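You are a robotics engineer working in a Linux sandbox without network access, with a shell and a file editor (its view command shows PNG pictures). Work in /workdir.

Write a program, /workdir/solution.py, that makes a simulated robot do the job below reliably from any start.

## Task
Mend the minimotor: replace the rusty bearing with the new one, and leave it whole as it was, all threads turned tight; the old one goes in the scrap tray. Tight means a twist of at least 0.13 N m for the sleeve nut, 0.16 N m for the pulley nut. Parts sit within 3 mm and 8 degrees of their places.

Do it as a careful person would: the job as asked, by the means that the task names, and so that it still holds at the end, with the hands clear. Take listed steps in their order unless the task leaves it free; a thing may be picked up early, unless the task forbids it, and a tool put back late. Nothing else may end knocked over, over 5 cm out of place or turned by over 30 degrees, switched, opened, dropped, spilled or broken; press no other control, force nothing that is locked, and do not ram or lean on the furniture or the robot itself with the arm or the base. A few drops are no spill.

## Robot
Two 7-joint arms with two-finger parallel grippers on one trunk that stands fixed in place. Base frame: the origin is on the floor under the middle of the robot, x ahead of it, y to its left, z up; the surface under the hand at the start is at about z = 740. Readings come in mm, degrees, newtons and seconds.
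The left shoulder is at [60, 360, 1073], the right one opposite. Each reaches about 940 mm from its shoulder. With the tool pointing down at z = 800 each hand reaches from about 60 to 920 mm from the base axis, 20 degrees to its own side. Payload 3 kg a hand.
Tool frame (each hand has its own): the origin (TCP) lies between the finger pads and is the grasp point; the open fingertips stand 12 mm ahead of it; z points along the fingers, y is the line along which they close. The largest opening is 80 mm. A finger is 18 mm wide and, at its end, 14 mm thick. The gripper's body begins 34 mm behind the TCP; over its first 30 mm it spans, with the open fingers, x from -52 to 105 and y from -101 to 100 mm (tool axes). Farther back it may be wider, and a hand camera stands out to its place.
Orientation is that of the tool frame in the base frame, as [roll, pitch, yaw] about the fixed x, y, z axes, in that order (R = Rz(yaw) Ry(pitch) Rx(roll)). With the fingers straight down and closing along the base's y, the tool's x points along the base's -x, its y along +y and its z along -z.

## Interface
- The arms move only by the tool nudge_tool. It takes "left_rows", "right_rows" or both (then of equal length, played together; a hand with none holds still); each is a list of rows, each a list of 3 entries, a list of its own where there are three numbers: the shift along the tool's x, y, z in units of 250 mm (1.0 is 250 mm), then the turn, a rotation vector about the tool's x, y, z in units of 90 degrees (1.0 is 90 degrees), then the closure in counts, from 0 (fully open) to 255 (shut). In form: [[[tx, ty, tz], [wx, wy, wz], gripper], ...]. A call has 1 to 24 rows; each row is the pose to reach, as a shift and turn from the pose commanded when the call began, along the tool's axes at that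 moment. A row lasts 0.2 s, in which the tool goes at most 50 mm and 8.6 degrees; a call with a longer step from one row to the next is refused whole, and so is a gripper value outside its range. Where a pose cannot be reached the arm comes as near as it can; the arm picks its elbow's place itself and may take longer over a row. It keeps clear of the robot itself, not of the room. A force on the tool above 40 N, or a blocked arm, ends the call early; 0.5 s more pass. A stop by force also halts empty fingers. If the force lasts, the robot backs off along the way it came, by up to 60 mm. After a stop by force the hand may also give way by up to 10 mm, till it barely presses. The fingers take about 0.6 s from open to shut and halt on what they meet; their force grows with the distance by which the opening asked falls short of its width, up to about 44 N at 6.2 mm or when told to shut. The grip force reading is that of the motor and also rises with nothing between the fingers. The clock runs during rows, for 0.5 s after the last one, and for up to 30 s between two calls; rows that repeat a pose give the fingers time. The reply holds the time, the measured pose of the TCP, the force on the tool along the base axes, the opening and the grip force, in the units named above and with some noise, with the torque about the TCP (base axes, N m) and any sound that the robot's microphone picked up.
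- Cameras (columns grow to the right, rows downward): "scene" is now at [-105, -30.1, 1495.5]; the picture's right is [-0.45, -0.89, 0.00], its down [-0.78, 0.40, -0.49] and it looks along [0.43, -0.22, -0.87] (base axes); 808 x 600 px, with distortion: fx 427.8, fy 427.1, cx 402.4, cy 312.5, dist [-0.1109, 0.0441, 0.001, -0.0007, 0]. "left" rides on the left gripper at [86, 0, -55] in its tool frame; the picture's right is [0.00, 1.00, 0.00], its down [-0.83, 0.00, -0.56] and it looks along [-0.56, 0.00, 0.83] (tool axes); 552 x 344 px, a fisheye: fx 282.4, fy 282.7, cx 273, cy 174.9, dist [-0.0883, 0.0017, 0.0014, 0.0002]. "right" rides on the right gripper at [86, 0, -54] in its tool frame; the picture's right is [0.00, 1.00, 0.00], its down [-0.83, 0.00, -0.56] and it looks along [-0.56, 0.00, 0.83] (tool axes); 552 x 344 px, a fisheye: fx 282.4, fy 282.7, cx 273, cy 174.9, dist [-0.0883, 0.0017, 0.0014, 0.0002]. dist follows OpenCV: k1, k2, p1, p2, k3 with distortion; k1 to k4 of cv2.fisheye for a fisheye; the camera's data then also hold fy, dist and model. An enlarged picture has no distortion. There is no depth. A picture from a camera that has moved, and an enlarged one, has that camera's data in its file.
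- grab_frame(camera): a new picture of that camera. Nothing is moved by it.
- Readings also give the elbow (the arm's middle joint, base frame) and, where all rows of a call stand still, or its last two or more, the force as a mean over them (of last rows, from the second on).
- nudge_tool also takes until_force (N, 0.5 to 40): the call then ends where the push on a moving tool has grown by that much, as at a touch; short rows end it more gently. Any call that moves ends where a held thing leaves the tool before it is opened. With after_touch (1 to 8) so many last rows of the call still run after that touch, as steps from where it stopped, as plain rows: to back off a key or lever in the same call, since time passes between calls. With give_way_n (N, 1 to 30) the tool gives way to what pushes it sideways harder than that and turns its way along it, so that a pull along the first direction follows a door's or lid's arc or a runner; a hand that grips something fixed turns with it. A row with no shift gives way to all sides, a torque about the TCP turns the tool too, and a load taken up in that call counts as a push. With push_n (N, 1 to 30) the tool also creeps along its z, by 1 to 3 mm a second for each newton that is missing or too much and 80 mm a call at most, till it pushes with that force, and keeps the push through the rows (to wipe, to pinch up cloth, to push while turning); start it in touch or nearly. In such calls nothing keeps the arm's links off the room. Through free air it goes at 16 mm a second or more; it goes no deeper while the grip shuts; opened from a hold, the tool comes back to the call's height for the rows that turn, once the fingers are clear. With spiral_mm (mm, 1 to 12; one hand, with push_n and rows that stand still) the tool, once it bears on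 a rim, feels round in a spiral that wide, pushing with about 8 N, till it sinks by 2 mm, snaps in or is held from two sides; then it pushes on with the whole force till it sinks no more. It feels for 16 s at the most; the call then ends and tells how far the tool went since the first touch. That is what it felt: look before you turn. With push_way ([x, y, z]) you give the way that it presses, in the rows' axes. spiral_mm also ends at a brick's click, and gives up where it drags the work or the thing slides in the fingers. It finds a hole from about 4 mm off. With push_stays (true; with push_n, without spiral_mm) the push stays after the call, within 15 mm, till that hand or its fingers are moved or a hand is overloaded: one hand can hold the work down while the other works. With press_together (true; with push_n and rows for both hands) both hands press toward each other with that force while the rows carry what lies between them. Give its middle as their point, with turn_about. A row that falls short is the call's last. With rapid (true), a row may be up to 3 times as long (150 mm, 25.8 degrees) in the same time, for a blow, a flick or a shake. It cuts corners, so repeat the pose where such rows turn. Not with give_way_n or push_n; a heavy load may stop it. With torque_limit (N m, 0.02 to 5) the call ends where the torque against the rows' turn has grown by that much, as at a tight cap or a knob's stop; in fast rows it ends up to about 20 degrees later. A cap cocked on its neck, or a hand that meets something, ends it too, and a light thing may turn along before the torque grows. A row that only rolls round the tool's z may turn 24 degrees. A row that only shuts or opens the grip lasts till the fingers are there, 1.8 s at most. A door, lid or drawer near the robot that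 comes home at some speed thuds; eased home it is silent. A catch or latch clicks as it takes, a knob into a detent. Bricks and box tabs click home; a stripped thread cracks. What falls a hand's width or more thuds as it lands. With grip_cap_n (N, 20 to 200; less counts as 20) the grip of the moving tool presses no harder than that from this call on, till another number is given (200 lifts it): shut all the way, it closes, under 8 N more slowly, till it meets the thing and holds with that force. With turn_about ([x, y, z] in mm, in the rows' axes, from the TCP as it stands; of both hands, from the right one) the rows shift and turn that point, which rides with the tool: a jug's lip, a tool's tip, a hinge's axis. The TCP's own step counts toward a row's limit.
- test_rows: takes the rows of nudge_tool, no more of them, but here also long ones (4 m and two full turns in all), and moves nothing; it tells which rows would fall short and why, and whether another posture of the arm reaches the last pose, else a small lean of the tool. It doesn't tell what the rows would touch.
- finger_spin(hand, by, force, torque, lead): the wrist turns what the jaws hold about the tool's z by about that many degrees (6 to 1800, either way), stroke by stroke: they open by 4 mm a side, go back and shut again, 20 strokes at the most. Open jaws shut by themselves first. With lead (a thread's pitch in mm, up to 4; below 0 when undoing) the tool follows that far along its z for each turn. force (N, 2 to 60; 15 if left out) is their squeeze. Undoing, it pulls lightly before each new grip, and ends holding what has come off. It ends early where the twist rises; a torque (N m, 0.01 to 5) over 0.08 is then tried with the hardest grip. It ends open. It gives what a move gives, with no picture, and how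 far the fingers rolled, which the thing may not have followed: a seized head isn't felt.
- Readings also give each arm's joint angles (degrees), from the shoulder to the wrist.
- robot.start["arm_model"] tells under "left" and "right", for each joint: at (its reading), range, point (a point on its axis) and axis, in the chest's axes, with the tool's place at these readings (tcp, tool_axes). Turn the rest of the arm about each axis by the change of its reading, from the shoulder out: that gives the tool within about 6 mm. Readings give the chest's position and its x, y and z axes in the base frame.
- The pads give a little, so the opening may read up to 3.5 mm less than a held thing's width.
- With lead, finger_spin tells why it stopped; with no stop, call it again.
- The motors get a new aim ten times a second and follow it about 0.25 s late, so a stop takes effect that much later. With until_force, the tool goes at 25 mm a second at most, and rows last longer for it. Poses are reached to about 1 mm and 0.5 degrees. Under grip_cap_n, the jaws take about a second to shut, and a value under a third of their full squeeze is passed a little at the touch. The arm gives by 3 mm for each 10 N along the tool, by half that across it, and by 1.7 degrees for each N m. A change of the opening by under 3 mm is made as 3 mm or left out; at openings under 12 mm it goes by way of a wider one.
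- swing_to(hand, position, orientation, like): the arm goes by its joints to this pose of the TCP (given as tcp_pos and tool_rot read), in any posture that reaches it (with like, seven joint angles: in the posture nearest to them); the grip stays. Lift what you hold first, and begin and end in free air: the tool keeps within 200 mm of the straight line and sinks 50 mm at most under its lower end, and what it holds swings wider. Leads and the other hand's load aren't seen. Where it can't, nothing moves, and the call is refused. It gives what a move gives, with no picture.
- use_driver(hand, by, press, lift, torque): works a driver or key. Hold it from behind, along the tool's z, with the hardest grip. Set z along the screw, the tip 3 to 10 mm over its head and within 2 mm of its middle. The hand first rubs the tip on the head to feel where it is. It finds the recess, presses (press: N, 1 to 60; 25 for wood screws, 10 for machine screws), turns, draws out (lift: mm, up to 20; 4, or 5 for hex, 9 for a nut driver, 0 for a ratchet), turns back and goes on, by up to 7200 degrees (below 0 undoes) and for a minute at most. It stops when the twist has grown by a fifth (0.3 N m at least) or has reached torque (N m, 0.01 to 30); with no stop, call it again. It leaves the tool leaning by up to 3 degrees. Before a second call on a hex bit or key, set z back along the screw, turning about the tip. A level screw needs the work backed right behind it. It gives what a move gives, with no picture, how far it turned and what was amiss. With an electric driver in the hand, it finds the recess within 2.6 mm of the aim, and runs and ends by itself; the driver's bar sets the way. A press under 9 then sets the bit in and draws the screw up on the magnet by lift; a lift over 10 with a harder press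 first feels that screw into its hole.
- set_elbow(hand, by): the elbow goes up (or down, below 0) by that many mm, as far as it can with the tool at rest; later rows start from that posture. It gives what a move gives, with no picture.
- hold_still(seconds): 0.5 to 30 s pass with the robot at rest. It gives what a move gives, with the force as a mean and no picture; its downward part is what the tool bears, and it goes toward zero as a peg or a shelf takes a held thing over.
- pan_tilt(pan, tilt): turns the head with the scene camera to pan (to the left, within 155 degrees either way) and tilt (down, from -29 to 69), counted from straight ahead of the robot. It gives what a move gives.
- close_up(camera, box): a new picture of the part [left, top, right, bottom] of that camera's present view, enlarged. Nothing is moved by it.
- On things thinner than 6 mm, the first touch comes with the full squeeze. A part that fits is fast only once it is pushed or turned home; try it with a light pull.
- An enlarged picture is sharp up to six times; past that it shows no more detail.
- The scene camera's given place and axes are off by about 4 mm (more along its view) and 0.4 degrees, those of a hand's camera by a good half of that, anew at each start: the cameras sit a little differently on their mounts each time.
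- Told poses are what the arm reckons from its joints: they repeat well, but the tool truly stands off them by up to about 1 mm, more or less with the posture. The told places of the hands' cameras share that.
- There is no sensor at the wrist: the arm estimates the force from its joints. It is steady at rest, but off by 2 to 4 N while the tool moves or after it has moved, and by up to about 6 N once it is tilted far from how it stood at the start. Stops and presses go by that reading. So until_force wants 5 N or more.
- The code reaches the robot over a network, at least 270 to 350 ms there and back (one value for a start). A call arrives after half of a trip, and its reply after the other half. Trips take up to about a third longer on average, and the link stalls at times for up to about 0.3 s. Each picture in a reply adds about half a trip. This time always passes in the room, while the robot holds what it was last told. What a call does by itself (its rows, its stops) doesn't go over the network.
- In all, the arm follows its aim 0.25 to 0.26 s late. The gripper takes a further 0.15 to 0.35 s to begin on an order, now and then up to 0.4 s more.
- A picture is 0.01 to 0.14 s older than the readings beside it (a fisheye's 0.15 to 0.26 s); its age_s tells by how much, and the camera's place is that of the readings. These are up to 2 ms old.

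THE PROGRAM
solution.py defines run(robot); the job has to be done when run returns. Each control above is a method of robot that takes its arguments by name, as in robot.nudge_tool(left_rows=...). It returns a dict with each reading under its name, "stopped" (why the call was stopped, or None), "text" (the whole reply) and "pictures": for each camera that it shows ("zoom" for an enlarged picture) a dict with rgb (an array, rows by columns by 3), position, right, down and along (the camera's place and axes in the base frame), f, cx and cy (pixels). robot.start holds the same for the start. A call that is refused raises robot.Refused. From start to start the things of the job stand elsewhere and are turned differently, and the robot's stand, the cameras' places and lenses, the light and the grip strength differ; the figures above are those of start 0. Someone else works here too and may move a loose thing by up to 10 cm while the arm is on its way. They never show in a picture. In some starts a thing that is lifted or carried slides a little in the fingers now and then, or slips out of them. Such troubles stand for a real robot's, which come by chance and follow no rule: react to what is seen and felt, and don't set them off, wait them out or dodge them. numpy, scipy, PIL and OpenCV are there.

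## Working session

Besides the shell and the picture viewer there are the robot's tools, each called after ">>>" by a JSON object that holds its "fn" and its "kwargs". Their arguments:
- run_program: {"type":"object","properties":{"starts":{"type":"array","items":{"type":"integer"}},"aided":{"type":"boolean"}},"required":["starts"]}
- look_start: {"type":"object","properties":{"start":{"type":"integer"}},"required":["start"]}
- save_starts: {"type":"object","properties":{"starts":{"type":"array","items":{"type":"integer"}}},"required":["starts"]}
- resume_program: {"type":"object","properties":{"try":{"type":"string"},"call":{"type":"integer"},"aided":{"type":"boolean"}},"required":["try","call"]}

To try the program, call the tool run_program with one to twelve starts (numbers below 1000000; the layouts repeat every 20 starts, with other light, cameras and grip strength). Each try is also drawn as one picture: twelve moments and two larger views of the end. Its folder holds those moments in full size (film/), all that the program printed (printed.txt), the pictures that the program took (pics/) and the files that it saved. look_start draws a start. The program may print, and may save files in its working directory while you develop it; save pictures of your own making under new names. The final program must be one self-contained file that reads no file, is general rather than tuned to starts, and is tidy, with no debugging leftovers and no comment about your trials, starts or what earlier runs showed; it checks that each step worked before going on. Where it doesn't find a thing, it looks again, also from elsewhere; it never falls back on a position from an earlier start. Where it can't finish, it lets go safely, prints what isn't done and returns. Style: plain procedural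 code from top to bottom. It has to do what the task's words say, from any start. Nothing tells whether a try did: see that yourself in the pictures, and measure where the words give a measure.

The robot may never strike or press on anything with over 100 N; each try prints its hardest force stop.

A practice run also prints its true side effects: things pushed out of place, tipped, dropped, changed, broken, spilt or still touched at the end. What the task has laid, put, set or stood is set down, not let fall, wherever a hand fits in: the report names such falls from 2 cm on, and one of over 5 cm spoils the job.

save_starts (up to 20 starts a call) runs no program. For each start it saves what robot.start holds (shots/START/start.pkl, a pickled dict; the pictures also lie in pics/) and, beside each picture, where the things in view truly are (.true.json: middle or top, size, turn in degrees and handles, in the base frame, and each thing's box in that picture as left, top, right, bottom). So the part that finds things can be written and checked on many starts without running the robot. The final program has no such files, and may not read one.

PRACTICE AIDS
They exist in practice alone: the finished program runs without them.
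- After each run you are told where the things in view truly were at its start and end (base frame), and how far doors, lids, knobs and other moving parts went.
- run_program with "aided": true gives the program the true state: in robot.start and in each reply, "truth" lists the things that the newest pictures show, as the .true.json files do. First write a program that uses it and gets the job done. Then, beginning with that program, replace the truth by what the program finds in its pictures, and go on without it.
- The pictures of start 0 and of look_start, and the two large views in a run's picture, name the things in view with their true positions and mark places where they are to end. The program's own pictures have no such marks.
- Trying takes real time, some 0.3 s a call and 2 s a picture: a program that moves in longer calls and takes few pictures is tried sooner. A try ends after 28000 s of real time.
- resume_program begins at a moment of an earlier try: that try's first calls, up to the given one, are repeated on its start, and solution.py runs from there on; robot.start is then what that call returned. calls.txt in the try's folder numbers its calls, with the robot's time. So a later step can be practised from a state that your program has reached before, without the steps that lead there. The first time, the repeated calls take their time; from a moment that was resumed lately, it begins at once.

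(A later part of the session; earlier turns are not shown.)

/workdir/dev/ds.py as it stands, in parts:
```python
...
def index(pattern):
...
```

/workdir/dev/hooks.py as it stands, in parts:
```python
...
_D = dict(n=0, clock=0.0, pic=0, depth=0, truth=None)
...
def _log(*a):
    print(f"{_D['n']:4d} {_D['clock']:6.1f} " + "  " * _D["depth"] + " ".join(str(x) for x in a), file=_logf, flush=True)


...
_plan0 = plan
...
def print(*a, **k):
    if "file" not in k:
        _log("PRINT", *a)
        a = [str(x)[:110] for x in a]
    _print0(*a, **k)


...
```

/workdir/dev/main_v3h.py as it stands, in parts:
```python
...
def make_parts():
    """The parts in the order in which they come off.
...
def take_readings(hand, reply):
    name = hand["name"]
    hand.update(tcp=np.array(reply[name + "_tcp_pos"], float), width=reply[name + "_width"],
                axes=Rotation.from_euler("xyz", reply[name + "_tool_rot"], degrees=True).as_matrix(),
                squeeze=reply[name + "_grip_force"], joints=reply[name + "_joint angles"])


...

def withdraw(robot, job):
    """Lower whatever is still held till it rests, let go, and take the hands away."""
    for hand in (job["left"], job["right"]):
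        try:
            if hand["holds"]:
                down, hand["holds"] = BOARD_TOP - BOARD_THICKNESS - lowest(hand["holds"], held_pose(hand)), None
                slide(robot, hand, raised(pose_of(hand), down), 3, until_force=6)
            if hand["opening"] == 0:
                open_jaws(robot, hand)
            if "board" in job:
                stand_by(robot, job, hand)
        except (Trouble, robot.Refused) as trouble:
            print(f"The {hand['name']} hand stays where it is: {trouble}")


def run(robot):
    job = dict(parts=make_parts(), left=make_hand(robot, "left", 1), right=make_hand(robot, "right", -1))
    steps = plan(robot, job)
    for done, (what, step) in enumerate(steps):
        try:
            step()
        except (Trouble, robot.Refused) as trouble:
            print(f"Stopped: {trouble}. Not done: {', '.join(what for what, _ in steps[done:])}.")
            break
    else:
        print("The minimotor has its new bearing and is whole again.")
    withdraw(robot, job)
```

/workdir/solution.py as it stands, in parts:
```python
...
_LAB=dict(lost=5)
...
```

```bash
cd /workdir && sed -n 160,215p dev/hooks.py && echo ------- && cat dev/x_mid.py && echo ------- && cat dev/build.py && echo ---- && cat dev/x_drop.py
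```

```text
    return [(x["name"], x.get("centre"), x.get("yaw")) for x in r.get("truth") or [] if _re.search("nut|collar|pulley|shield|bearing$", x["name"])]


_find0 = find_oblong


def find_oblong(*a):
    r = _find0(*a)
    _log("oblong", _short(r))
    return r


_plan0 = plan


def plan(robot, job):
    first = 0
    if _RESUME:
        first, state, _D["n"] = _pickle.loads(_b64.b64decode(_RESUME))
        for name in ("left", "right"):
            state[name]["mount"]["rgb"] = np.zeros(state[name]["mount"]["rgb"], np.uint8)
            job[name].update(state[name])
        for name, at in state["at"].items():
            job["parts"][name].update(at)
        job.update(state["rest"])

    def wrap(i, what, step):
        def g():
            if _STOP is not None and i >= _STOP:
                raise SystemExit
            state = {n: dict(job[n], mount=dict(job[n]["mount"], rgb=job[n]["mount"]["rgb"].shape)) for n in ("left", "right")}
            fresh = make_parts()
            state["at"] = {n: {k: v for k, v in p.items() if k == "at" or k not in fresh[n]} for n, p in job["parts"].items()}
            state["rest"] = {k: v for k, v in job.items() if k not in ("left", "right", "parts")}
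            _pickle.dump((i, state, _D["n"]), open(f"state{i:02d}.pkl", "wb"))
            _log("=====", i, what)
            step()
            if i == 0:
                _log("lens", job["left"]["lens"], job["right"]["lens"], "motor", job["left"]["motor"], job["right"]["motor"])
        return what, g
    return [wrap(i, w, s) for i, (w, s) in enumerate(_plan0(robot, job))][first:]


_run0, _print0 = run, print


def print(*a, **k):
    if "file" not in k:
        _log("PRINT", *a)
        a = [str(x)[:110] for x in a]
    _print0(*a, **k)


_hand0 = make_hand


-------

# ---- resume in the middle of a step: the hands are read anew and one part is lost
_planm = plan


def plan(robot, job):
    steps = _planm(robot, job)
    for name in ("left", "right"):
        hand = job[name]
        take_readings(hand, robot.start)
        hand.update(aim=(hand["tcp"], hand["axes"]), opening=hand["width"], holds=None)
    list(job["parts"].values())[_LAB["lost"]]["at"] = None
    return steps
-------
# usage: build.py [RUN STEP] [stop=N] | final
import sys,base64,pickle
a=[x for x in sys.argv[1:] if '=' not in x]; kw=dict(x.split('=') for x in sys.argv[1:] if '=' in x)
src=open('/workdir/dev/main.py').read()
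if a==['final']:
    open('/workdir/solution.py','w').write(src); sys.exit()
res=None
if a:
    raw=open(f'/workdir/runs/{a[0]}/state{int(a[1]):02d}.pkl','rb').read(); res=base64.b64encode(raw).decode()
    print('resume at call',pickle.loads(raw)[2])
extra=open(kw['extra']).read() if 'extra' in kw else ''
open('/workdir/solution.py','w').write(src+f"\n_RESUME={res!r}\n_STOP={kw.get('stop')}\n_LIMIT={kw.get('limit',2000)}\n_SEED={kw.get('seed',0)}\n_LAB=dict({kw.get('lab','').replace(':','=')})\n"+open('/workdir/dev/hooks.py').read()+extra)
----

# ---- drop lab: the jaws open at a random row of a carry, once a part; the program has to recover
import random as _rnd
_A = dict(left=None, budget=0)
_play1, _take1, _handle1, _run1 = play, take, handle, run
_CHANCE = dict(_LAB)


def play(robot, hand, rows, **o):
    if _A["left"] is not None and hand["holds"] and not o:
        if _A["left"] < len(rows):
            i = _A["left"]
            rows = rows[:i] + [(s, t, hand["gauge"] + PLAY) for s, t, _ in rows[i:]]
            _A["left"] = None
            _A["budget"] -= 1
            _log("FORCED DROP", hand["holds"]["name"], "at", hand["aim"][0] + hand["aim"][1] @ rows[i][0] - _A["job"]["board"][:3])
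        else:
            _A["left"] -= len(rows)
    return _play1(robot, hand, rows, **o)


def take(robot, job, part):
    _A["left"], _A["job"] = None, job
    _take1(robot, job, part)
    if _A["budget"] > 0:
        if _rnd.random() < _CHANCE.get("pocket", 0):
            hand = job[part["hand"]]
            a = _rnd.uniform(0, 200) * hand["side"]
            place = spot(job["board"], *(turned(a)[:2, 0] * (56 + radius_of(part) + _rnd.uniform(1, 12))), 0)
            pose = pose_for(hand, place)
            travel(robot, hand, raised(pose, 200))
            slide(robot, hand, raised(pose, 150), 10, until_force=10)
            _A["left"] = 0
            move(robot, hand, pose_of(hand))
        _A["left"] = _rnd.randrange(1, 26)


def handle(robot, job, part, deliver):
    key = part["name"].split()[-1] if "sleeve" not in part["name"] else "sleeve"
    _A["budget"] = int(_D["clock"] < _LIMIT - 200 and _rnd.random() < _CHANCE.get(key, 0))
    n, t = _D["n"], _D["clock"]
    try:
        _handle1(robot, job, part, deliver)
        _log("OUTCOME ok", part["name"], f"{_D['clock'] - t:.0f}s")
    except Trouble as e:
        _log("OUTCOME FAIL", part["name"], "from call", n, e)
        _print0("FAIL", part["name"], str(e)[:70])
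        _A["left"] = None
        if key == "shield" or _A.get("building"):
            raise
        hand = job[part["hand"]]
        if hand["holds"]:
            raise
        move(robot, hand, at_height(pose_of(hand), TRAVEL))
    _A["left"] = None
    _A["building"] = _A.get("building") or "blue" in part


def run(robot):
    _rnd.seed(int(abs(robot.start["left_tcp_pos"][0]) * 1000 + robot.start["pictures"]["scene"]["f"] * 1000) + _SEED)
    _run1(robot)


def print(*a, **k):
    if "file" in k:
        return _print0(*a, **k)
    _log("PRINT", *a)
    if "again" not in a[0][-8:]:
        _print0(a[0][:90])


_press1 = press_home


def press_home(robot, hand):
    if _rnd.random() < _CHANCE.get("flip", 0) and not _A.get("flipped"):
        _A["flipped"] = True
        _log("FORCED no snap")
        return False
    return _press1(robot, hand)
```

```bash
cd /workdir && python3 dev/lg.py 042_start213 547 590 1 | cut -c1-190 | head -70; ls runs 2>/dev/null | tail -5; ls
```

```text
547 972.7 . l 6r [434.1 161.9 986.6] [-179.9 -33.9 60.1] F [1.3 1.6 -1.5] M [0.02] w 79.8 g 0.1
548 972.7 view m004 slant 0 rel [0. 0. 120.] [('end shield' [544.0 369.0 773.0] 68.0 'tilt' 180)]
550 985.0 . l 10r [470.5 196.0 987.0] [179.8 -6.0 -0.1] F [1.8 -0.7 -0.2] M [0.04] w 79.8 g 0.0
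551 985.0 view m005 slant 28 rel [1.9 0.1 118.41] [('end shield' [544.0 369.0 773.0] 68.0 'tilt' 180)]
551 985.0 SIGHTING s005 end shield credit 0.00 pose [453.85 196.41 849.67 -109.46 0. 0.] middle [453.85 196.41 865.67]
553 993.6 . l 9r [513.0 335.8 987.8] [179.9 -6.1 60.1] F [2.0 -0.6 -1.1] M [-0.06] w 79.8 g 0.1
554 993.6 view m006 slant 28 rel [50.42 125.9 115.26] [('end shield' [544.0 369.0 773.0] 68.0 'tilt' 180)]
554 993.6 SIGHTING s006 end shield credit 0.47 pose [543.73 368.81 789.22 32.12 179.47 -85.06] middle [543.74 368.66 773.22]
554 993.6 > take end shield
554 993.6 > choose_grip end shield
558 1003.3 . l 1r [512.9 335.6 987.9] [179.9 -6.1 60.0] F [2.0 -0.5 -1.2] M [-0.07] w 48.6 g 0.0
559 1008.3 . l 20r [516.2 387.5 987.4] [-180.0 33.8 -149.8] F [-0.1 1.2 -2.0] M [-0.07] w 48.6 g 0.1
560 1009.8 . l 3r [516.7 392.6 986.6] [179.8 37.7 -135.2] F [0.9 1.5 0.3] M [-0.03] w 48.6 g 0.1
561 1011.9 . l 6r [516.5 392.6 822.6] [179.8 37.8 -135.2] F [1.7 1.1 -0.2] M [0.09] w 48.6 g 0.0
562 1011.9 m007 sight met 0.58 pose [543.25 367.3 789.11 32.09 179.47 -85.07] off [-0.48 -1.51 -0.11 -0.03 0. -0.01]
562 1011.9 m008 with_turn met 0.55 pose [543.25 367.33 789.08 34.27 179.47 -85.07] off [-0. 0.02 -0.14 2.15 0. -0.02]
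563 1014.0 . l 3r [515.6 390.8 812.4] [179.8 37.8 -135.3] F [0.7 1.0 0.7] M [0.01] w 48.6 g 0.1
564 1016.9 . l 10r {uf: 8} [515.7 391.0 786.8] [-179.7 37.5 -135.0] F [0.0 0.8 0.3] M [-0.01] w 48.6 g 0.0
565 1018.7 . l 1r [515.8 391.2 787.0] [-179.5 37.6 -134.8] F [0.1 0.6 0.3] M [0.03] w 37.1 g 42.1
566 1020.6 . l 5r {uf: 30} [515.7 391.6 792.5] [179.4 37.5 -135.5] F [0.9 -0.2 -2.6] M [-0.03] w 36.0 g 37.7
567 1022.0 . l 3r {uf: 15} [516.3 391.2 800.9] [-179.9 37.6 -135.1] F [0.9 0.4 -2.6] M [-0.22] w 36.0 g 37.5
567 1022.0 > fit end shield
567 1022.0 > park end shield
569 1022.0 > set_down end shield [481.92 308.85 810.88 95.65 70.]
570 1026.3 . l 12r [515.4 391.5 1002.1] [180.0 37.5 -135.1] F [-0.7 2.0 -4.5] M [-0.28] w 36.0 g 38.0
571 1030.4 . l 16r [482.0 308.8 1001.8] [-179.9 -69.9 -84.3] F [1.9 -3.1 -1.8] M [-0.13] w 36.0 g 37.8
572 1033.3 . l 10r [482.7 308.8 826.8] [-179.9 -69.9 -84.4] F [1.5 -4.8 -2.3] M [-0.1] w 36.0 g 38.1
573 1033.3 m009 measure_grip met 0.47 pose [521.21 313.62 825.23 -16.79 70.87 -87.1] off [2.48 0.26 1.43 -1.81 -1.28 -2.78]
573 1033.3 m010 measure_grip met 0.46 pose [521.3 311.98 825.6 -16.96 68.89 -87.57] off [2.58 -1.38 1.8 -1.98 -3.26 -3.25]
575 1036.0 . l 2r [477.5 309.5 821.3] [179.7 -70.3 -84.0] F [2.0 -4.8 -1.0] M [-0.01] w 36.0 g 37.3
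576 1039.3 . l 12r {uf: 6} [478.3 309.1 808.8] [-179.5 -70.0 -84.8] F [2.2 -5.1 2.3] M [-0.05] w 36.0 g 37.5
577 1040.7 . l 1r [477.9 309.3 807.7] [-179.7 -70.1 -84.6] F [2.5 -4.4 0.3] M [-0.02] w 48.3 g 0.0
578 1042.8 . l 6r [477.4 317.8 809.6] [-180.0 -35.0 -84.2] F [3.0 -1.5 -0.4] M [-0.29] w 48.3 g 0.1
579 1047.6 . l 20r [470.7 377.2 808.6] [179.9 -35.1 -84.2] F [1.4 -3.3 -0.7] M [-0.24] w 48.3 g 0.0
580 1050.9 . l 12r [468.4 408.8 809.4] [180.0 -35.0 -84.8] F [1.6 -3.4 -0.3] M [-0.24] w 48.3 g 0.0
581 1052.6 . l 4r [468.3 408.6 844.0] [180.0 -35.0 -84.8] F [2.1 -2.6 -1.7] M [-0.31] w 48.3 g 0.0
582 1052.6 m011 sight met 0.36 pose [514.37 337.07 757.03 -16.72 0. 67.32] off [-0.89 -8.29 0.03 0. 0. 154.5]
582 1052.6 m012 with_turn met 0.67 pose [514.72 336.26 756.56 -16.92 0. -24.71] off [0.35 -0.81 -0.44 -0.2 0. 62.46]
582 1052.6 > take end shield
582 1052.6 > choose_grip end shield
584 1055.2 . l 1r [468.3 408.6 843.8] [180.0 -35.0 -84.8] F [2.0 -2.5 -1.6] M [-0.31] w 60.2 g 0.0
585 1057.3 . l 6r [468.6 408.7 987.1] [-180.0 -34.9 -84.7] F [2.8 -4.0 -1.0] M [-0.29] w 60.2 g 0.0
586 1059.4 . l 6r [514.7 336.4 987.4] [-179.9 -42.1 -122.0] F [2.6 -3.2 -0.3] M [-0.41] w 60.2 g 0.0
587 1061.4 . l 6r [514.5 336.6 822.8] [179.8 -41.9 -121.8] F [3.4 -3.2 -2.0] M [-0.36] w 60.2 g 0.1
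588 1061.4 m013 sight met 0.49 pose [515.57 336.91 756.73 -16.92 0. -43.87] off [0.85 0.65 0.16 -0. 0. -19.16]
588 1061.4 m014 with_turn met 0.72 pose [515.49 336.74 756.94 -16.96 0. -50.37] off [-0.08 -0.17 0.37 -0.05 0. -25.65]
589 1063.4 . l 2r [515.3 336.5 813.5] [179.8 -41.8 -121.8] F [2.7 -3.6 -0.6] M [-0.35] w 60.2 g 0.1
590 1066.3 . l 10r {uf: 8} [515.8 336.2 788.2] [179.8 -41.9 -121.8] F [3.7 -3.9 -1.4] M [-0.38] w 60.2 g 0.1
040_start83
040_start84
040_start85
041_start213
042_start213
dev
pics
runs
shots
solution.py
start0
view
```

```bash
cd /workdir && python3 - <<'EOF'
s=open('dev/main.py').read()
a=s.index('def plan(robot, job):'); b=s.index('def withdraw(')
s=s[:a]+'''def plan(parts):
    """The job's steps, each as its name, the function that does it, and what that function works on."""
    outer = [part for part in parts.values() if "park" in part]
    steps = [("find the motor", get_ready)]
    steps += [(f"take off the {part['name']}", handle, part, park) for part in outer]
    steps += [("look at the rusty bearing", look_inside, "right"),
              ("scrap the rusty bearing", handle, parts["rusty bearing"], scrap),
              ("press on the new bearing", handle, parts["new bearing"], fit),
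              ("look at the new bearing", look_inside, "left")]
    steps += [(f"put back the {part['name']}", handle, part, fit) for part in reversed(outer)]
    return steps


'''+s[b:]
s=s.replace('''    steps = plan(robot, job)
    for done, (what, step) in enumerate(steps):
        try:
            step()
        except (Trouble, robot.Refused) as trouble:
            print(f"Stopped: {trouble}. Not done: {', '.join(what for what, _ in steps[done:])}.")
''','''    steps = plan(job["parts"])
    for done, (_, step, *arguments) in enumerate(steps):
        try:
            step(robot, job, *arguments)
        except (Trouble, robot.Refused) as trouble:
            print(f"Stopped: {trouble}. Not done: {', '.join(name for name, *_ in steps[done:])}.")
''')
open('dev/main.py','w').write(s)

h=open('dev/hooks.py').read()
a=h.index('def plan(robot, job):'); b=h.index('_run0, _print0 = run, print')
h=h[:a]+'''def _restore(robot, job):
    _, state, _D["n"] = _pickle.loads(_b64.b64decode(_RESUME))
    for name in ("left", "right"):
        state[name]["mount"]["rgb"] = np.zeros(state[name]["mount"]["rgb"], np.uint8)
        job[name].update(state[name])
    for name, at in state["at"].items():
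        job["parts"][name].update(at)
    job.update(state["rest"])


def plan(parts):
    first = _pickle.loads(_b64.b64decode(_RESUME))[0] if _RESUME else 0

    def wrap(i, what, step, *args):
        def g(robot, job):
            if _RESUME and i == first:
                _restore(robot, job)
            if _STOP is not None and i >= _STOP:
                raise SystemExit
            state = {n: dict(job[n], mount=dict(job[n]["mount"], rgb=job[n]["mount"]["rgb"].shape)) for n in ("left", "right")}
            fresh = make_parts()
            state["at"] = {n: {k: v for k, v in p.items() if k == "at" or k not in fresh[n]} for n, p in job["parts"].items()}
            state["rest"] = {k: v for k, v in job.items() if k not in ("left", "right", "parts")}
            _pickle.dump((i, state, _D["n"]), open(f"state{i:02d}.pkl", "wb"))
            _log("=====", i, what)
            step(robot, job, *args)
            if i == 0:
                _log("lens", job["left"]["lens"], job["right"]["lens"], "motor", job["left"]["motor"], job["right"]["motor"])
        return what, g
    return [wrap(i, *s) for i, s in enumerate(_plan0(parts))][first:]


'''+h[b:]
open('dev/hooks.py','w').write(h)
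open('dev/x_mid.py','w').write('''
# ---- resume in the middle of a step: the hands are read anew and one part is lost
_restorem = _restore


def _restore(robot, job):
    _restorem(robot, job)
    for name in ("left", "right"):
        hand = job[name]
        take_readings(hand, robot.start)
        hand.update(aim=(hand["tcp"], hand["axes"]), opening=hand["width"], holds=None)
    list(job["parts"].values())[_LAB["lost"]]["at"] = None
''')
EOF
cp dev/main.py dev/main_v3h.py; python3 dev/build.py final; python3 -m pyflakes solution.py 2>&1 | head; python3 -c "import ast;ast.parse(open('solution.py').read())"; awk 'length>120' solution.py | wc -l; tail -40 solution.py
```

```text
python3.13: No module named pyflakes
0
def plan(parts):
    """The job's steps, each as its name, the function that does it, and what that function works on."""
    outer = [part for part in parts.values() if "park" in part]
    steps = [("find the motor", get_ready)]
    steps += [(f"take off the {part['name']}", handle, part, park) for part in outer]
    steps += [("look at the rusty bearing", look_inside, "right"),
              ("scrap the rusty bearing", handle, parts["rusty bearing"], scrap),
              ("press on the new bearing", handle, parts["new bearing"], fit),
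              ("look at the new bearing", look_inside, "left")]
    steps += [(f"put back the {part['name']}", handle, part, fit) for part in reversed(outer)]
    return steps


def withdraw(robot, job):
    """Lower whatever is still held till it rests, let go, and take the hands away."""
    for hand in (job["left"], job["right"]):
        try:
            if hand["holds"]:
                down, hand["holds"] = BOARD_TOP - BOARD_THICKNESS - lowest(hand["holds"], held_pose(hand)), None
                slide(robot, hand, raised(pose_of(hand), down), 3, until_force=6)
            if hand["opening"] == 0:
                open_jaws(robot, hand)
            if "board" in job:
                stand_by(robot, job, hand)
        except (Trouble, robot.Refused) as trouble:
            print(f"The {hand['name']} hand stays where it is: {trouble}")


def run(robot):
    job = dict(parts=make_parts(), left=make_hand(robot, "left", 1), right=make_hand(robot, "right", -1))
    steps = plan(job["parts"])
    for done, (_, step, *arguments) in enumerate(steps):
        try:
            step(robot, job, *arguments)
        except (Trouble, robot.Refused) as trouble:
            print(f"Stopped: {trouble}. Not done: {', '.join(name for name, *_ in steps[done:])}.")
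            break
    else:
        print("The minimotor has its new bearing and is whole again.")
    withdraw(robot, job)
```

>>> {"fn": "run_program", "kwargs": {"starts": [86,87,88,89,90,91,92,93,94,95,96,97], "aided": false}}

```text
start 86: the program ran to its end; ended at 1317 s after 696 calls; force stops 0; side effects: none; picture: runs/043_start86/film.png
truly, at the start (base frame, mm): end shield middle [555.0, 145.0, 871.0], turned -90.0 degrees; drive pulley middle [555.0, 145.0, 911.0], turned -90.0 degrees; new bearing middle [564.0, 16.0, 763.0], turned -102.0 degrees; sleeve nut middle [555.0, 190.0, 885.0], turned -90.0 degrees; sleeve nut middle [555.0, 100.0, 885.0], turned -90.0 degrees; pulley nut middle [555.0, 145.0, 931.0], turned -90.0 degrees; rebuild scrap top [444.0, -21.0, 761.0], turned -33.0 degrees; minimotor body middle [567.0, 145.0, 846.0], turned -90.0 degrees; minimotor leaflet middle [835.0, -28.0, 873.0], turned -100.0 degrees
truly, at the end (base frame, mm): end shield middle [556.0, 146.0, 871.0], turned -91.0 degrees; shaft collar middle [556.0, 146.0, 893.0], turned -90.0 degrees; drive pulley middle [556.0, 146.0, 911.0], turned -90.0 degrees; new bearing middle [556.0, 146.0, 871.0], turned -101.0 degrees; sleeve nut middle [556.0, 191.0, 885.0], turned 5.0 degrees; sleeve nut middle [555.0, 101.0, 885.0], turned 36.0 degrees; pulley nut middle [556.0, 146.0, 931.0], turned -109.0 degrees; rusty bearing middle [443.0, -22.0, 767.0], turned -60.0 degrees; rebuild scrap top [445.0, -21.0, 761.0], turned -33.0 degrees; crumpled work shirt middle [778.0, 632.0, 786.0], its own corners (two of the hem, then the upper outer ends) [[736.0, 534.0, 742.0], [754.0, 565.0, 741.0], [818.0, 535.0, 771.0], [804.0, 536.0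, 744.0]], the middle of its top edge [800.0, 690.0, 819.0], 13% lying open; shop towel middle [796.0, -382.0, 756.0], its own corners [[822.0, -404.0, 741.0], [856.0, -315.0, 772.0], [816.0, -275.0, 741.0], [697.0, -489.0, 741.0]], 27% lying open
the fingers missed the right sleeve nut; trying again
The minimotor has its new bearing and is whole again.

start 87: the program ran to its end; ended at 1152 s after 521 calls; force stops 0; side effects: none; picture: runs/043_start87/film.png
truly, at the start (base frame, mm): end shield middle [455.0, 145.0, 871.0], turned -90.0 degrees; drive pulley middle [455.0, 145.0, 911.0], turned -90.0 degrees; new bearing middle [430.0, -5.0, 763.0], turned 45.0 degrees; sleeve nut middle [455.0, 190.0, 885.0], turned -90.0 degrees; sleeve nut middle [455.0, 100.0, 885.0], turned -90.0 degrees; pulley nut middle [455.0, 145.0, 931.0], turned -90.0 degrees; rebuild scrap top [450.0, -110.0, 761.0], turned -90.0 degrees; minimotor body middle [467.0, 145.0, 846.0], turned -90.0 degrees; minimotor leaflet middle [743.0, 28.0, 873.0], turned -97.0 degrees; bearing kit board middle [445.0, 145.0, 763.0], turned -90.0 degrees
truly, at the end (base frame, mm): end shield middle [454.0, 144.0, 871.0], turned -90.0 degrees; shaft collar middle [455.0, 144.0, 893.0], turned -89.0 degrees; drive pulley middle [455.0, 144.0, 911.0], turned -90.0 degrees; new bearing middle [455.0, 144.0, 871.0], turned 165.0 degrees; sleeve nut middle [454.0, 189.0, 885.0], turned 6.0 degrees; sleeve nut middle [455.0, 99.0, 885.0], turned 6.0 degrees; pulley nut middle [455.0, 144.0, 931.0], turned 135.0 degrees; rusty bearing middle [449.0, -110.0, 767.0], turned 60.0 degrees; rebuild scrap top [450.0, -110.0, 761.0], turned -90.0 degrees; crumpled work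 shirt middle [679.0, 632.0, 786.0], its own corners (two of the hem, then the upper outer ends) [[636.0, 533.0, 742.0], [655.0, 565.0, 741.0], [719.0, 535.0, 771.0], [705.0, 536.0, 744.0]], the middle of its top edge [700.0, 690.0, 819.0], 13% lying open; shop towel middle [696.0, -383.0, 756.0], its own corners [[722.0, -404.0, 741.0], [756.0, -316.0, 772.0], [716.0, -275.0, 741.0], [597.0, -489.0, 741.0]], 27% lying open; scrap tray middle [450.0, -110.0, 768.0], turned -90.0 degrees
The minimotor has its new bearing and is whole again.

start 88: the program ran to its end; ended at 1226 s after 574 calls; force stops 0; side effects: none; picture: runs/043_start88/film.png
truly, at the start (base frame, mm): end shield middle [455.0, -5.0, 871.0], turned -90.0 degrees; drive pulley middle [455.0, -5.0, 911.0], turned -90.0 degrees; new bearing middle [335.0, -152.0, 763.0], turned 48.0 degrees; sleeve nut middle [455.0, 40.0, 885.0], turned -90.0 degrees; sleeve nut middle [455.0, -50.0, 885.0], turned -90.0 degrees; pulley nut middle [455.0, -5.0, 931.0], turned -90.0 degrees; rebuild scrap top [509.0, -148.0, 761.0], turned 21.0 degrees; minimotor body middle [467.0, -5.0, 846.0], turned -90.0 degrees; scrap tray middle [509.0, -148.0, 768.0], turned 21.0 degrees; minimotor leaflet middle [753.0, -177.0, 873.0], turned -89.0 degrees; bearing kit board middle [445.0, -5.0, 763.0], turned -90.0 degrees
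truly, at the end (base frame, mm): end shield middle [455.0, -3.0, 871.0], turned -90.0 degrees; shaft collar middle [455.0, -4.0, 893.0], turned -89.0 degrees; drive pulley middle [455.0, -3.0, 911.0], turned -89.0 degrees; new bearing middle [455.0, -3.0, 871.0], turned 46.0 degrees; sleeve nut middle [455.0, 42.0, 885.0], turned 9.0 degrees; sleeve nut middle [455.0, -48.0, 885.0], turned 4.0 degrees; pulley nut middle [455.0, -3.0, 931.0], turned 153.0 degrees; rusty bearing middle [507.0, -151.0, 767.0], turned -48.0 degrees; rebuild scrap top [509.0, -147.0, 761.0], turned 21.0 degrees; crumpled work shirt middle [679.0, 482.0, 786.0], its own corners (two of the hem, then the upper outer ends) [[636.0, 384.0, 742.0], [654.0, 415.0, 741.0], [718.0, 385.0, 771.0], [704.0, 386.0, 744.0]], the middle of its top edge [700.0, 540.0, 819.0], 13% lying open; shop towel middle [696.0, -532.0, 756.0], its own corners [[722.0, -554.0, 741.0], [756.0, -465.0, 772.0], [716.0, -425.0, 741.0], [598.0, -639.0, 741.0]], 27% lying open
the right sleeve nut slipped out; trying again
The minimotor has its new bearing and is whole again.

start 89: the program ran to its end; ended at 1147 s after 536 calls; force stops 0; side effects: none; picture: runs/043_start89/film.png
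truly, at the start (base frame, mm): end shield middle [505.0, 195.0, 871.0], turned -90.0 degrees; drive pulley middle [505.0, 195.0, 911.0], turned -90.0 degrees; new bearing middle [411.0, 71.0, 763.0], turned 95.0 degrees; sleeve nut middle [505.0, 240.0, 885.0], turned -90.0 degrees; sleeve nut middle [505.0, 150.0, 885.0], turned -90.0 degrees; pulley nut middle [505.0, 195.0, 931.0], turned -90.0 degrees; rebuild scrap top [500.0, -60.0, 761.0], turned -90.0 degrees; scrap tray middle [500.0, -60.0, 768.0], turned -90.0 degrees; minimotor leaflet middle [785.0, 30.0, 873.0], turned -84.0 degrees; minimotor body middle [517.0, 195.0, 846.0], turned -90.0 degrees
truly, at the end (base frame, mm): end shield middle [505.0, 193.0, 871.0], turned -89.0 degrees; shaft collar middle [505.0, 194.0, 893.0], turned -89.0 degrees; drive pulley middle [505.0, 193.0, 911.0], turned -89.0 degrees; new bearing middle [505.0, 194.0, 871.0], turned 95.0 degrees; sleeve nut middle [504.0, 239.0, 885.0], turned 7.0 degrees; sleeve nut middle [506.0, 149.0, 885.0], turned 1.0 degrees; pulley nut middle [505.0, 194.0, 931.0], turned 134.0 degrees; rusty bearing middle [496.0, -63.0, 767.0], turned 60.0 degrees; rebuild scrap top [500.0, -61.0, 761.0], turned -90.0 degrees; crumpled work shirt middle [728.0, 682.0, 786.0], its own corners (two of the hem, then the upper outer ends) [[686.0, 584.0, 742.0], [704.0, 615.0, 741.0], [768.0, 585.0, 771.0], [754.0, 586.0, 744.0]], the middle of its top edge [750.0, 740.0, 819.0], 13% lying open; shop towel middle [746.0, -332.0, 756.0], its own corners [[772.0, -354.0, 741.0], [806.0, -265.0, 772.0], [766.0, -225.0, 741.0], [647.0, -439.0, 741.0]], 27% lying open; scrap tray middle [500.0, -61.0, 768.0], turned -90.0 degrees
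The minimotor has its new bearing and is whole again.

start 90: the program ran to its end; ended at 1221 s after 557 calls; force stops 0; side effects: none; picture: runs/043_start90/film.png
truly, at the start (base frame, mm): end shield middle [455.0, 195.0, 871.0], turned -90.0 degrees; drive pulley middle [455.0, 195.0, 911.0], turned -90.0 degrees; new bearing middle [473.0, 41.0, 763.0], turned 45.0 degrees; sleeve nut middle [455.0, 240.0, 885.0], turned -90.0 degrees; sleeve nut middle [455.0, 150.0, 885.0], turned -90.0 degrees; pulley nut middle [455.0, 195.0, 931.0], turned -90.0 degrees; rebuild scrap top [450.0, -60.0, 761.0], turned -90.0 degrees; minimotor body middle [467.0, 195.0, 846.0], turned -90.0 degrees; minimotor leaflet middle [763.0, 97.0, 873.0], turned -101.0 degrees; bearing kit board middle [445.0, 195.0, 763.0], turned -90.0 degrees
truly, at the end (base frame, mm): end shield middle [456.0, 193.0, 871.0], turned -89.0 degrees; shaft collar middle [456.0, 194.0, 893.0], turned -77.0 degrees; drive pulley middle [456.0, 194.0, 911.0], turned -90.0 degrees; new bearing middle [456.0, 194.0, 871.0], turned 30.0 degrees; sleeve nut middle [455.0, 239.0, 885.0], turned 6.0 degrees; sleeve nut middle [456.0, 149.0, 885.0], turned 1.0 degrees; pulley nut middle [456.0, 194.0, 931.0], turned 153.0 degrees; rusty bearing middle [452.0, -56.0, 767.0], turned 59.0 degrees; rebuild scrap top [451.0, -60.0, 761.0], turned -90.0 degrees; crumpled work shirt middle [679.0, 682.0, 786.0], its own corners (two of the hem, then the upper outer ends) [[636.0, 583.0, 742.0], [655.0, 615.0, 741.0], [719.0, 585.0, 771.0], [705.0, 586.0, 744.0]], the middle of its top edge [700.0, 740.0, 819.0], 13% lying open; shop towel middle [696.0, -333.0, 756.0], its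 own corners [[722.0, -354.0, 741.0], [756.0, -266.0, 772.0], [716.0, -225.0, 741.0], [597.0, -439.0, 741.0]], 27% lying open; scrap tray middle [451.0, -60.0, 768.0], turned -90.0 degrees
the collar slipped out; trying again
The minimotor has its new bearing and is whole again.

start 91: the program ran to its end; ended at 1193 s after 530 calls; force stops 0; side effects: none; picture: runs/043_start91/film.png
truly, at the start (base frame, mm): end shield middle [455.0, 95.0, 871.0], turned -90.0 degrees; drive pulley middle [455.0, 95.0, 911.0], turned -90.0 degrees; new bearing middle [490.0, -10.0, 763.0], turned -173.0 degrees; sleeve nut middle [455.0, 140.0, 885.0], turned -90.0 degrees; sleeve nut middle [455.0, 50.0, 885.0], turned -90.0 degrees; pulley nut middle [455.0, 95.0, 931.0], turned -90.0 degrees; rebuild scrap top [404.0, -118.0, 761.0], turned 121.0 degrees; minimotor body middle [467.0, 95.0, 846.0], turned -90.0 degrees; scrap tray middle [404.0, -118.0, 768.0], turned 121.0 degrees
truly, at the end (base frame, mm): end shield middle [455.0, 96.0, 871.0], turned -91.0 degrees; shaft collar middle [455.0, 96.0, 893.0], turned -92.0 degrees; drive pulley middle [455.0, 97.0, 911.0], turned -92.0 degrees; sleeve nut middle [456.0, 141.0, 885.0], turned 1.0 degrees; sleeve nut middle [454.0, 51.0, 885.0], turned 1.0 degrees; pulley nut middle [455.0, 96.0, 931.0], turned 133.0 degrees; rusty bearing middle [398.0, -114.0, 767.0], turned -90.0 degrees; rebuild scrap top [404.0, -118.0, 761.0], turned 121.0 degrees; crumpled work shirt middle [679.0, 582.0, 786.0], its own corners (two of the hem, then the upper outer ends) [[636.0, 483.0, 742.0], [655.0, 515.0, 741.0], [719.0, 485.0, 771.0], [705.0, 486.0, 744.0]], the middle of its top edge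 [700.0, 640.0, 819.0], 13% lying open; shop towel middle [696.0, -433.0, 756.0], its own corners [[722.0, -454.0, 741.0], [756.0, -366.0, 772.0], [716.0, -325.0, 741.0], [597.0, -539.0, 741.0]], 27% lying open
The minimotor has its new bearing and is whole again.

start 92: the program ran to its end; ended at 1136 s after 513 calls; force stops 0; side effects: none; picture: runs/043_start92/film.png
truly, at the start (base frame, mm): end shield middle [455.0, 45.0, 871.0], turned -90.0 degrees; drive pulley middle [455.0, 45.0, 911.0], turned -90.0 degrees; new bearing middle [501.0, -59.0, 763.0], turned -12.0 degrees; sleeve nut middle [455.0, 90.0, 885.0], turned -90.0 degrees; sleeve nut middle [455.0, 0.0, 885.0], turned -90.0 degrees; pulley nut middle [455.0, 45.0, 931.0], turned -90.0 degrees; rebuild scrap top [450.0, -210.0, 761.0], turned -90.0 degrees
truly, at the end (base frame, mm): end shield middle [456.0, 47.0, 871.0], turned -89.0 degrees; shaft collar middle [455.0, 46.0, 893.0], turned -89.0 degrees; drive pulley middle [455.0, 46.0, 911.0], turned -89.0 degrees; sleeve nut middle [456.0, 91.0, 885.0], turned 5.0 degrees; sleeve nut middle [455.0, 1.0, 885.0], turned -1.0 degrees; pulley nut middle [455.0, 46.0, 931.0], turned 135.0 degrees; rusty bearing middle [449.0, -210.0, 767.0], turned -120.0 degrees; rebuild scrap top [450.0, -209.0, 761.0], turned -90.0 degrees; crumpled work shirt middle [679.0, 532.0, 786.0], its own corners (two of the hem, then the upper outer ends) [[636.0, 434.0, 742.0], [654.0, 465.0, 741.0], [718.0, 435.0, 771.0], [704.0, 436.0, 744.0]], the middle of its top edge [700.0, 590.0, 819.0], 13% lying open; shop towel middle [696.0, -482.0, 756.0], its own corners [[722.0, -504.0, 741.0], [756.0, -415.0, 772.0], [716.0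, -375.0, 741.0], [597.0, -589.0, 741.0]], 27% lying open; scrap tray middle [450.0, -209.0, 768.0], turned -90.0 degrees
The minimotor has its new bearing and is whole again.

start 93: the program ran to its end; ended at 1214 s after 589 calls; force stops 0; side effects: none; picture: runs/043_start93/film.png
truly, at the start (base frame, mm): end shield middle [455.0, 195.0, 871.0], turned -90.0 degrees; drive pulley middle [455.0, 195.0, 911.0], turned -90.0 degrees; new bearing middle [528.0, 94.0, 763.0], turned -155.0 degrees; sleeve nut middle [455.0, 240.0, 885.0], turned -90.0 degrees; sleeve nut middle [455.0, 150.0, 885.0], turned -90.0 degrees; pulley nut middle [455.0, 195.0, 931.0], turned -90.0 degrees; rebuild scrap top [450.0, -60.0, 761.0], turned -90.0 degrees; minimotor leaflet middle [751.0, 8.0, 873.0], turned -97.0 degrees; scrap tray middle [450.0, -60.0, 768.0], turned -90.0 degrees; minimotor body middle [467.0, 195.0, 846.0], turned -90.0 degrees
truly, at the end (base frame, mm): end shield middle [455.0, 194.0, 871.0], turned -90.0 degrees; shaft collar middle [455.0, 194.0, 893.0], turned -90.0 degrees; drive pulley middle [455.0, 194.0, 911.0], turned -90.0 degrees; new bearing middle [455.0, 194.0, 871.0], turned 130.0 degrees; sleeve nut middle [455.0, 239.0, 885.0], turned 7.0 degrees; sleeve nut middle [455.0, 149.0, 885.0], turned 4.0 degrees; pulley nut middle [455.0, 194.0, 931.0], turned 133.0 degrees; rusty bearing middle [447.0, -60.0, 767.0], turned 57.0 degrees; rebuild scrap top [450.0, -60.0, 761.0], turned -90.0 degrees; crumpled work shirt middle [679.0, 682.0, 786.0], its own corners (two of the hem, then the upper outer ends) [[636.0, 583.0, 742.0], [655.0, 615.0, 741.0], [719.0, 585.0, 771.0], [705.0, 586.0, 744.0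]], the middle of its top edge [700.0, 740.0, 819.0], 13% lying open; shop towel middle [696.0, -333.0, 756.0], its own corners [[722.0, -354.0, 741.0], [756.0, -266.0, 772.0], [716.0, -225.0, 741.0], [597.0, -439.0, 741.0]], 27% lying open; scrap tray middle [450.0, -60.0, 768.0], turned -90.0 degrees
the new bearing slipped out; trying again
The minimotor has its new bearing and is whole again.

start 94: the program ran to its end; ended at 1232 s after 560 calls; force stops 0; side effects: none; picture: runs/043_start94/film.png
truly, at the start (base frame, mm): end shield middle [455.0, 95.0, 871.0], turned -90.0 degrees; drive pulley middle [455.0, 95.0, 911.0], turned -90.0 degrees; new bearing middle [332.0, 28.0, 763.0], turned -90.0 degrees; sleeve nut middle [455.0, 140.0, 885.0], turned -90.0 degrees; sleeve nut middle [455.0, 50.0, 885.0], turned -90.0 degrees; pulley nut middle [455.0, 95.0, 931.0], turned -90.0 degrees; rebuild scrap top [370.0, -131.0, 761.0], turned 24.0 degrees; minimotor leaflet middle [735.0, -84.0, 873.0], turned -90.0 degrees; scrap tray middle [370.0, -131.0, 768.0], turned 24.0 degrees; minimotor body middle [467.0, 95.0, 846.0], turned -90.0 degrees
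truly, at the end (base frame, mm): end shield middle [454.0, 94.0, 871.0], turned -90.0 degrees; shaft collar middle [454.0, 95.0, 893.0], turned -102.0 degrees; drive pulley middle [455.0, 94.0, 911.0], turned -90.0 degrees; new bearing middle [454.0, 95.0, 871.0], turned 61.0 degrees; sleeve nut middle [454.0, 140.0, 885.0], turned 6.0 degrees; sleeve nut middle [455.0, 50.0, 885.0], turned -4.0 degrees; pulley nut middle [454.0, 95.0, 931.0], turned 135.0 degrees; rusty bearing middle [372.0, -130.0, 767.0], turned 0.0 degrees; rebuild scrap top [370.0, -131.0, 761.0], turned 24.0 degrees; crumpled work shirt middle [678.0, 582.0, 786.0], its own corners (two of the hem, then the upper outer ends) [[636.0, 484.0, 742.0], [654.0, 515.0, 741.0], [718.0, 485.0, 771.0], [704.0, 486.0, 744.0]], the middle of its top edge [700.0, 640.0, 819.0], 13% lying open; shop towel middle [696.0, -432.0, 756.0], its own corners [[722.0, -454.0, 741.0], [756.0, -365.0, 772.0], [716.0, -325.0, 741.0], [597.0, -539.0, 741.0]], 27% lying open
the collar slipped out; trying again
The minimotor has its new bearing and is whole again.

start 95: the program ran to its end; ended at 1206 s after 538 calls; force stops 0; side effects: none; picture: runs/043_start95/film.png
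truly, at the start (base frame, mm): end shield middle [455.0, 45.0, 871.0], turned -90.0 degrees; drive pulley middle [455.0, 45.0, 911.0], turned -90.0 degrees; new bearing middle [441.0, -111.0, 763.0], turned 141.0 degrees; sleeve nut middle [455.0, 90.0, 885.0], turned -90.0 degrees; sleeve nut middle [455.0, 0.0, 885.0], turned -90.0 degrees; pulley nut middle [455.0, 45.0, 931.0], turned -90.0 degrees; rebuild scrap top [450.0, -210.0, 761.0], turned -90.0 degrees; minimotor leaflet middle [730.0, -145.0, 873.0], turned -85.0 degrees; minimotor body middle [467.0, 45.0, 846.0], turned -90.0 degrees; scrap tray middle [450.0, -210.0, 768.0], turned -90.0 degrees; bearing kit board middle [445.0, 45.0, 763.0], turned -90.0 degrees
truly, at the end (base frame, mm): end shield middle [453.0, 45.0, 871.0], turned -90.0 degrees; shaft collar middle [454.0, 45.0, 893.0], turned -89.0 degrees; drive pulley middle [454.0, 45.0, 911.0], turned -90.0 degrees; new bearing middle [454.0, 45.0, 871.0], turned 136.0 degrees; sleeve nut middle [454.0, 90.0, 885.0], turned 1.0 degrees; sleeve nut middle [454.0, 0.0, 885.0], turned 4.0 degrees; pulley nut middle [454.0, 45.0, 931.0], turned 156.0 degrees; rusty bearing middle [447.0, -211.0, 767.0], turned -120.0 degrees; rebuild scrap top [450.0, -210.0, 761.0], turned -90.0 degrees; crumpled work shirt middle [679.0, 532.0, 786.0], its own corners (two of the hem, then the upper outer ends) [[636.0, 434.0, 742.0], [654.0, 465.0, 741.0], [718.0, 435.0, 771.0], [704.0, 436.0, 744.0]], the middle of its top edge [700.0, 590.0, 819.0], 13% lying open; shop towel middle [696.0, -482.0, 756.0], its own corners [[722.0, -504.0, 741.0], [756.0, -415.0, 772.0], [716.0, -375.0, 741.0], [597.0, -589.0, 741.0]], 27% lying open; scrap tray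 middle [450.0, -210.0, 768.0], turned -90.0 degrees; minimotor leaflet middle [730.0, -145.0, 873.0], turned -85.0 degrees
The minimotor has its new bearing and is whole again.

start 96: the program ran to its end; ended at 1157 s after 515 calls; force stops 0; side effects: none; picture: runs/043_start96/film.png
truly, at the start (base frame, mm): end shield middle [455.0, 95.0, 871.0], turned -90.0 degrees; drive pulley middle [455.0, 95.0, 911.0], turned -90.0 degrees; new bearing middle [469.0, -20.0, 763.0], turned -136.0 degrees; sleeve nut middle [455.0, 140.0, 885.0], turned -90.0 degrees; sleeve nut middle [455.0, 50.0, 885.0], turned -90.0 degrees; pulley nut middle [455.0, 95.0, 931.0], turned -90.0 degrees; rebuild scrap top [450.0, -160.0, 761.0], turned -90.0 degrees; minimotor leaflet middle [717.0, -24.0, 873.0], turned -87.0 degrees; scrap tray middle [450.0, -160.0, 768.0], turned -90.0 degrees; minimotor body middle [467.0, 95.0, 846.0], turned -90.0 degrees; bearing kit board middle [445.0, 95.0, 763.0], turned -90.0 degrees; crumpled work shirt middle [678.0, 582.0, 786.0], its own corners (two of the hem, then the upper outer ends) [[636.0, 484.0, 742.0], [654.0, 515.0, 741.0], [718.0, 485.0, 771.0], [704.0, 486.0, 744.0]], the middle of its top edge [700.0, 640.0, 819.0], 13% lying open
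truly, at the end (base frame, mm): end shield middle [454.0, 95.0, 871.0], turned -90.0 degrees; shaft collar middle [454.0, 95.0, 893.0], turned -90.0 degrees; drive pulley middle [454.0, 95.0, 911.0], turned -90.0 degrees; sleeve nut middle [454.0, 140.0, 885.0], turned -5.0 degrees; sleeve nut middle [454.0, 50.0, 885.0], turned -3.0 degrees; pulley nut middle [454.0, 95.0, 931.0], turned 153.0 degrees; rusty bearing middle [447.0, -160.0, 767.0], turned -105.0 degrees; rebuild scrap top [450.0, -160.0, 761.0], turned -90.0 degrees; crumpled work shirt middle [678.0, 582.0, 786.0], its own corners (two of the hem, then the upper outer ends) [[636.0, 484.0, 742.0], [654.0, 515.0, 741.0], [718.0, 485.0, 771.0], [704.0, 486.0, 744.0]], the middle of its top edge [700.0, 640.0, 819.0], 13% lying open; shop towel middle [696.0, -432.0, 756.0], its own corners [[722.0, -454.0, 741.0], [756.0, -365.0, 772.0], [716.0, -325.0, 741.0], [597.0, -539.0, 741.0]], 27% lying open; scrap tray middle [450.0, -160.0, 768.0], turned -90.0 degrees
The minimotor has its new bearing and is whole again.

start 97: the program ran to its end; ended at 1148 s after 506 calls; force stops 0; side effects: none; picture: runs/043_start97/film.png
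truly, at the start (base frame, mm): end shield middle [455.0, 95.0, 871.0], turned -90.0 degrees; drive pulley middle [455.0, 95.0, 911.0], turned -90.0 degrees; new bearing middle [364.0, -48.0, 763.0], turned -64.0 degrees; sleeve nut middle [455.0, 140.0, 885.0], turned -90.0 degrees; sleeve nut middle [455.0, 50.0, 885.0], turned -90.0 degrees; pulley nut middle [455.0, 95.0, 931.0], turned -90.0 degrees; rebuild scrap top [450.0, -160.0, 761.0], turned -90.0 degrees; minimotor body middle [467.0, 95.0, 846.0], turned -90.0 degrees; minimotor leaflet middle [745.0, -42.0, 873.0], turned -84.0 degrees
truly, at the end (base frame, mm): end shield middle [456.0, 96.0, 871.0], turned -90.0 degrees; shaft collar middle [455.0, 96.0, 893.0], turned -90.0 degrees; drive pulley middle [455.0, 96.0, 911.0], turned -90.0 degrees; new bearing middle [455.0, 96.0, 871.0], turned -109.0 degrees; sleeve nut middle [455.0, 141.0, 885.0], turned 4.0 degrees; sleeve nut middle [455.0, 51.0, 885.0], turned 7.0 degrees; pulley nut middle [455.0, 96.0, 931.0], turned 150.0 degrees; rusty bearing middle [444.0, -159.0, 767.0], turned -105.0 degrees; rebuild scrap top [450.0, -160.0, 761.0], turned -90.0 degrees; crumpled work shirt middle [679.0, 582.0, 786.0], its own corners (two of the hem, then the upper outer ends) [[636.0, 483.0, 742.0], [655.0, 515.0, 741.0], [719.0, 485.0, 771.0], [705.0, 486.0, 744.0]], the middle of its top edge [700.0, 640.0, 819.0], 13% lying open; shop towel middle [696.0, -433.0, 756.0], its own corners [[722.0, -454.0, 741.0], [756.0, -366.0, 772.0], [716.0, -325.0, 741.0], [597.0, -539.0, 741.0]], 27% lying open; scrap tray middle [450.0, -160.0, 768.0], turned -90.0 degrees
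The minimotor has its new bearing and is whole again.
```

View /workdir/runs/043_start86/film.png

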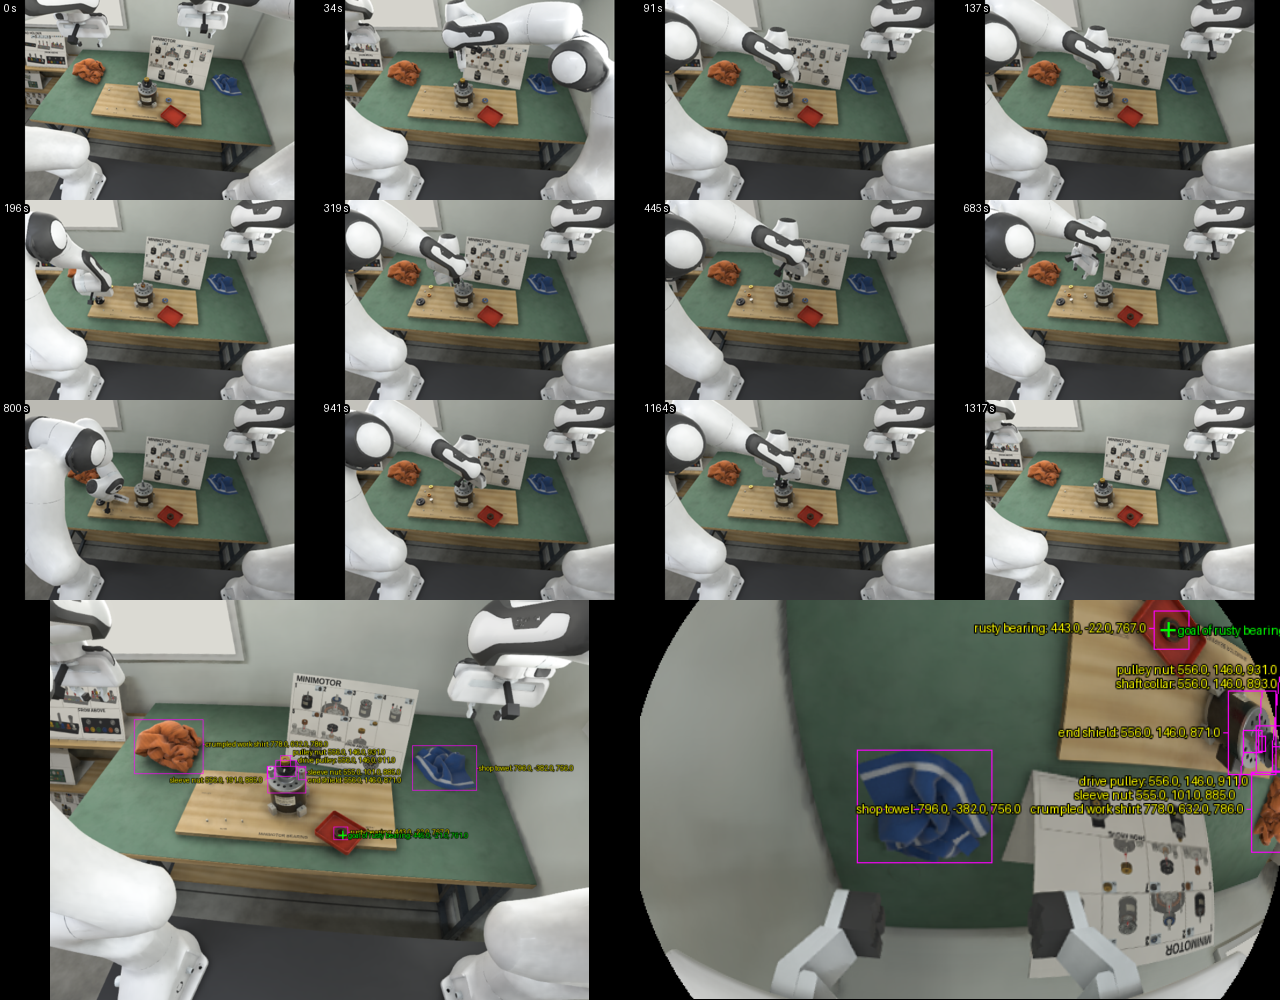

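```bash
cd /workdir; ls runs/043_start86 runs/043_start91/film | head -40; grep -n -i "snap\|click\|thud" runs/043_start91/calls.txt | cut -c1-200 | head; sed -n 1,5p runs/043_start86/calls.txt | cut -c1-250
```

```text
runs/043_start86:
calls.txt
film
film.png
pics
printed.txt
solution.py

runs/043_start91/film:
00_0s.png
01_36s.png
02_80s.png
03_119s.png
04_183s.png
05_253s.png
06_410s.png
07_566s.png
08_740s.png
09_868s.png
10_1020s.png
11_1193s.png
1 1.2 s pan_tilt
2 1.5 s grab_frame
3 5.6 s nudge_tool
4 8.5 s nudge_tool
5 8.8 s close_up
```

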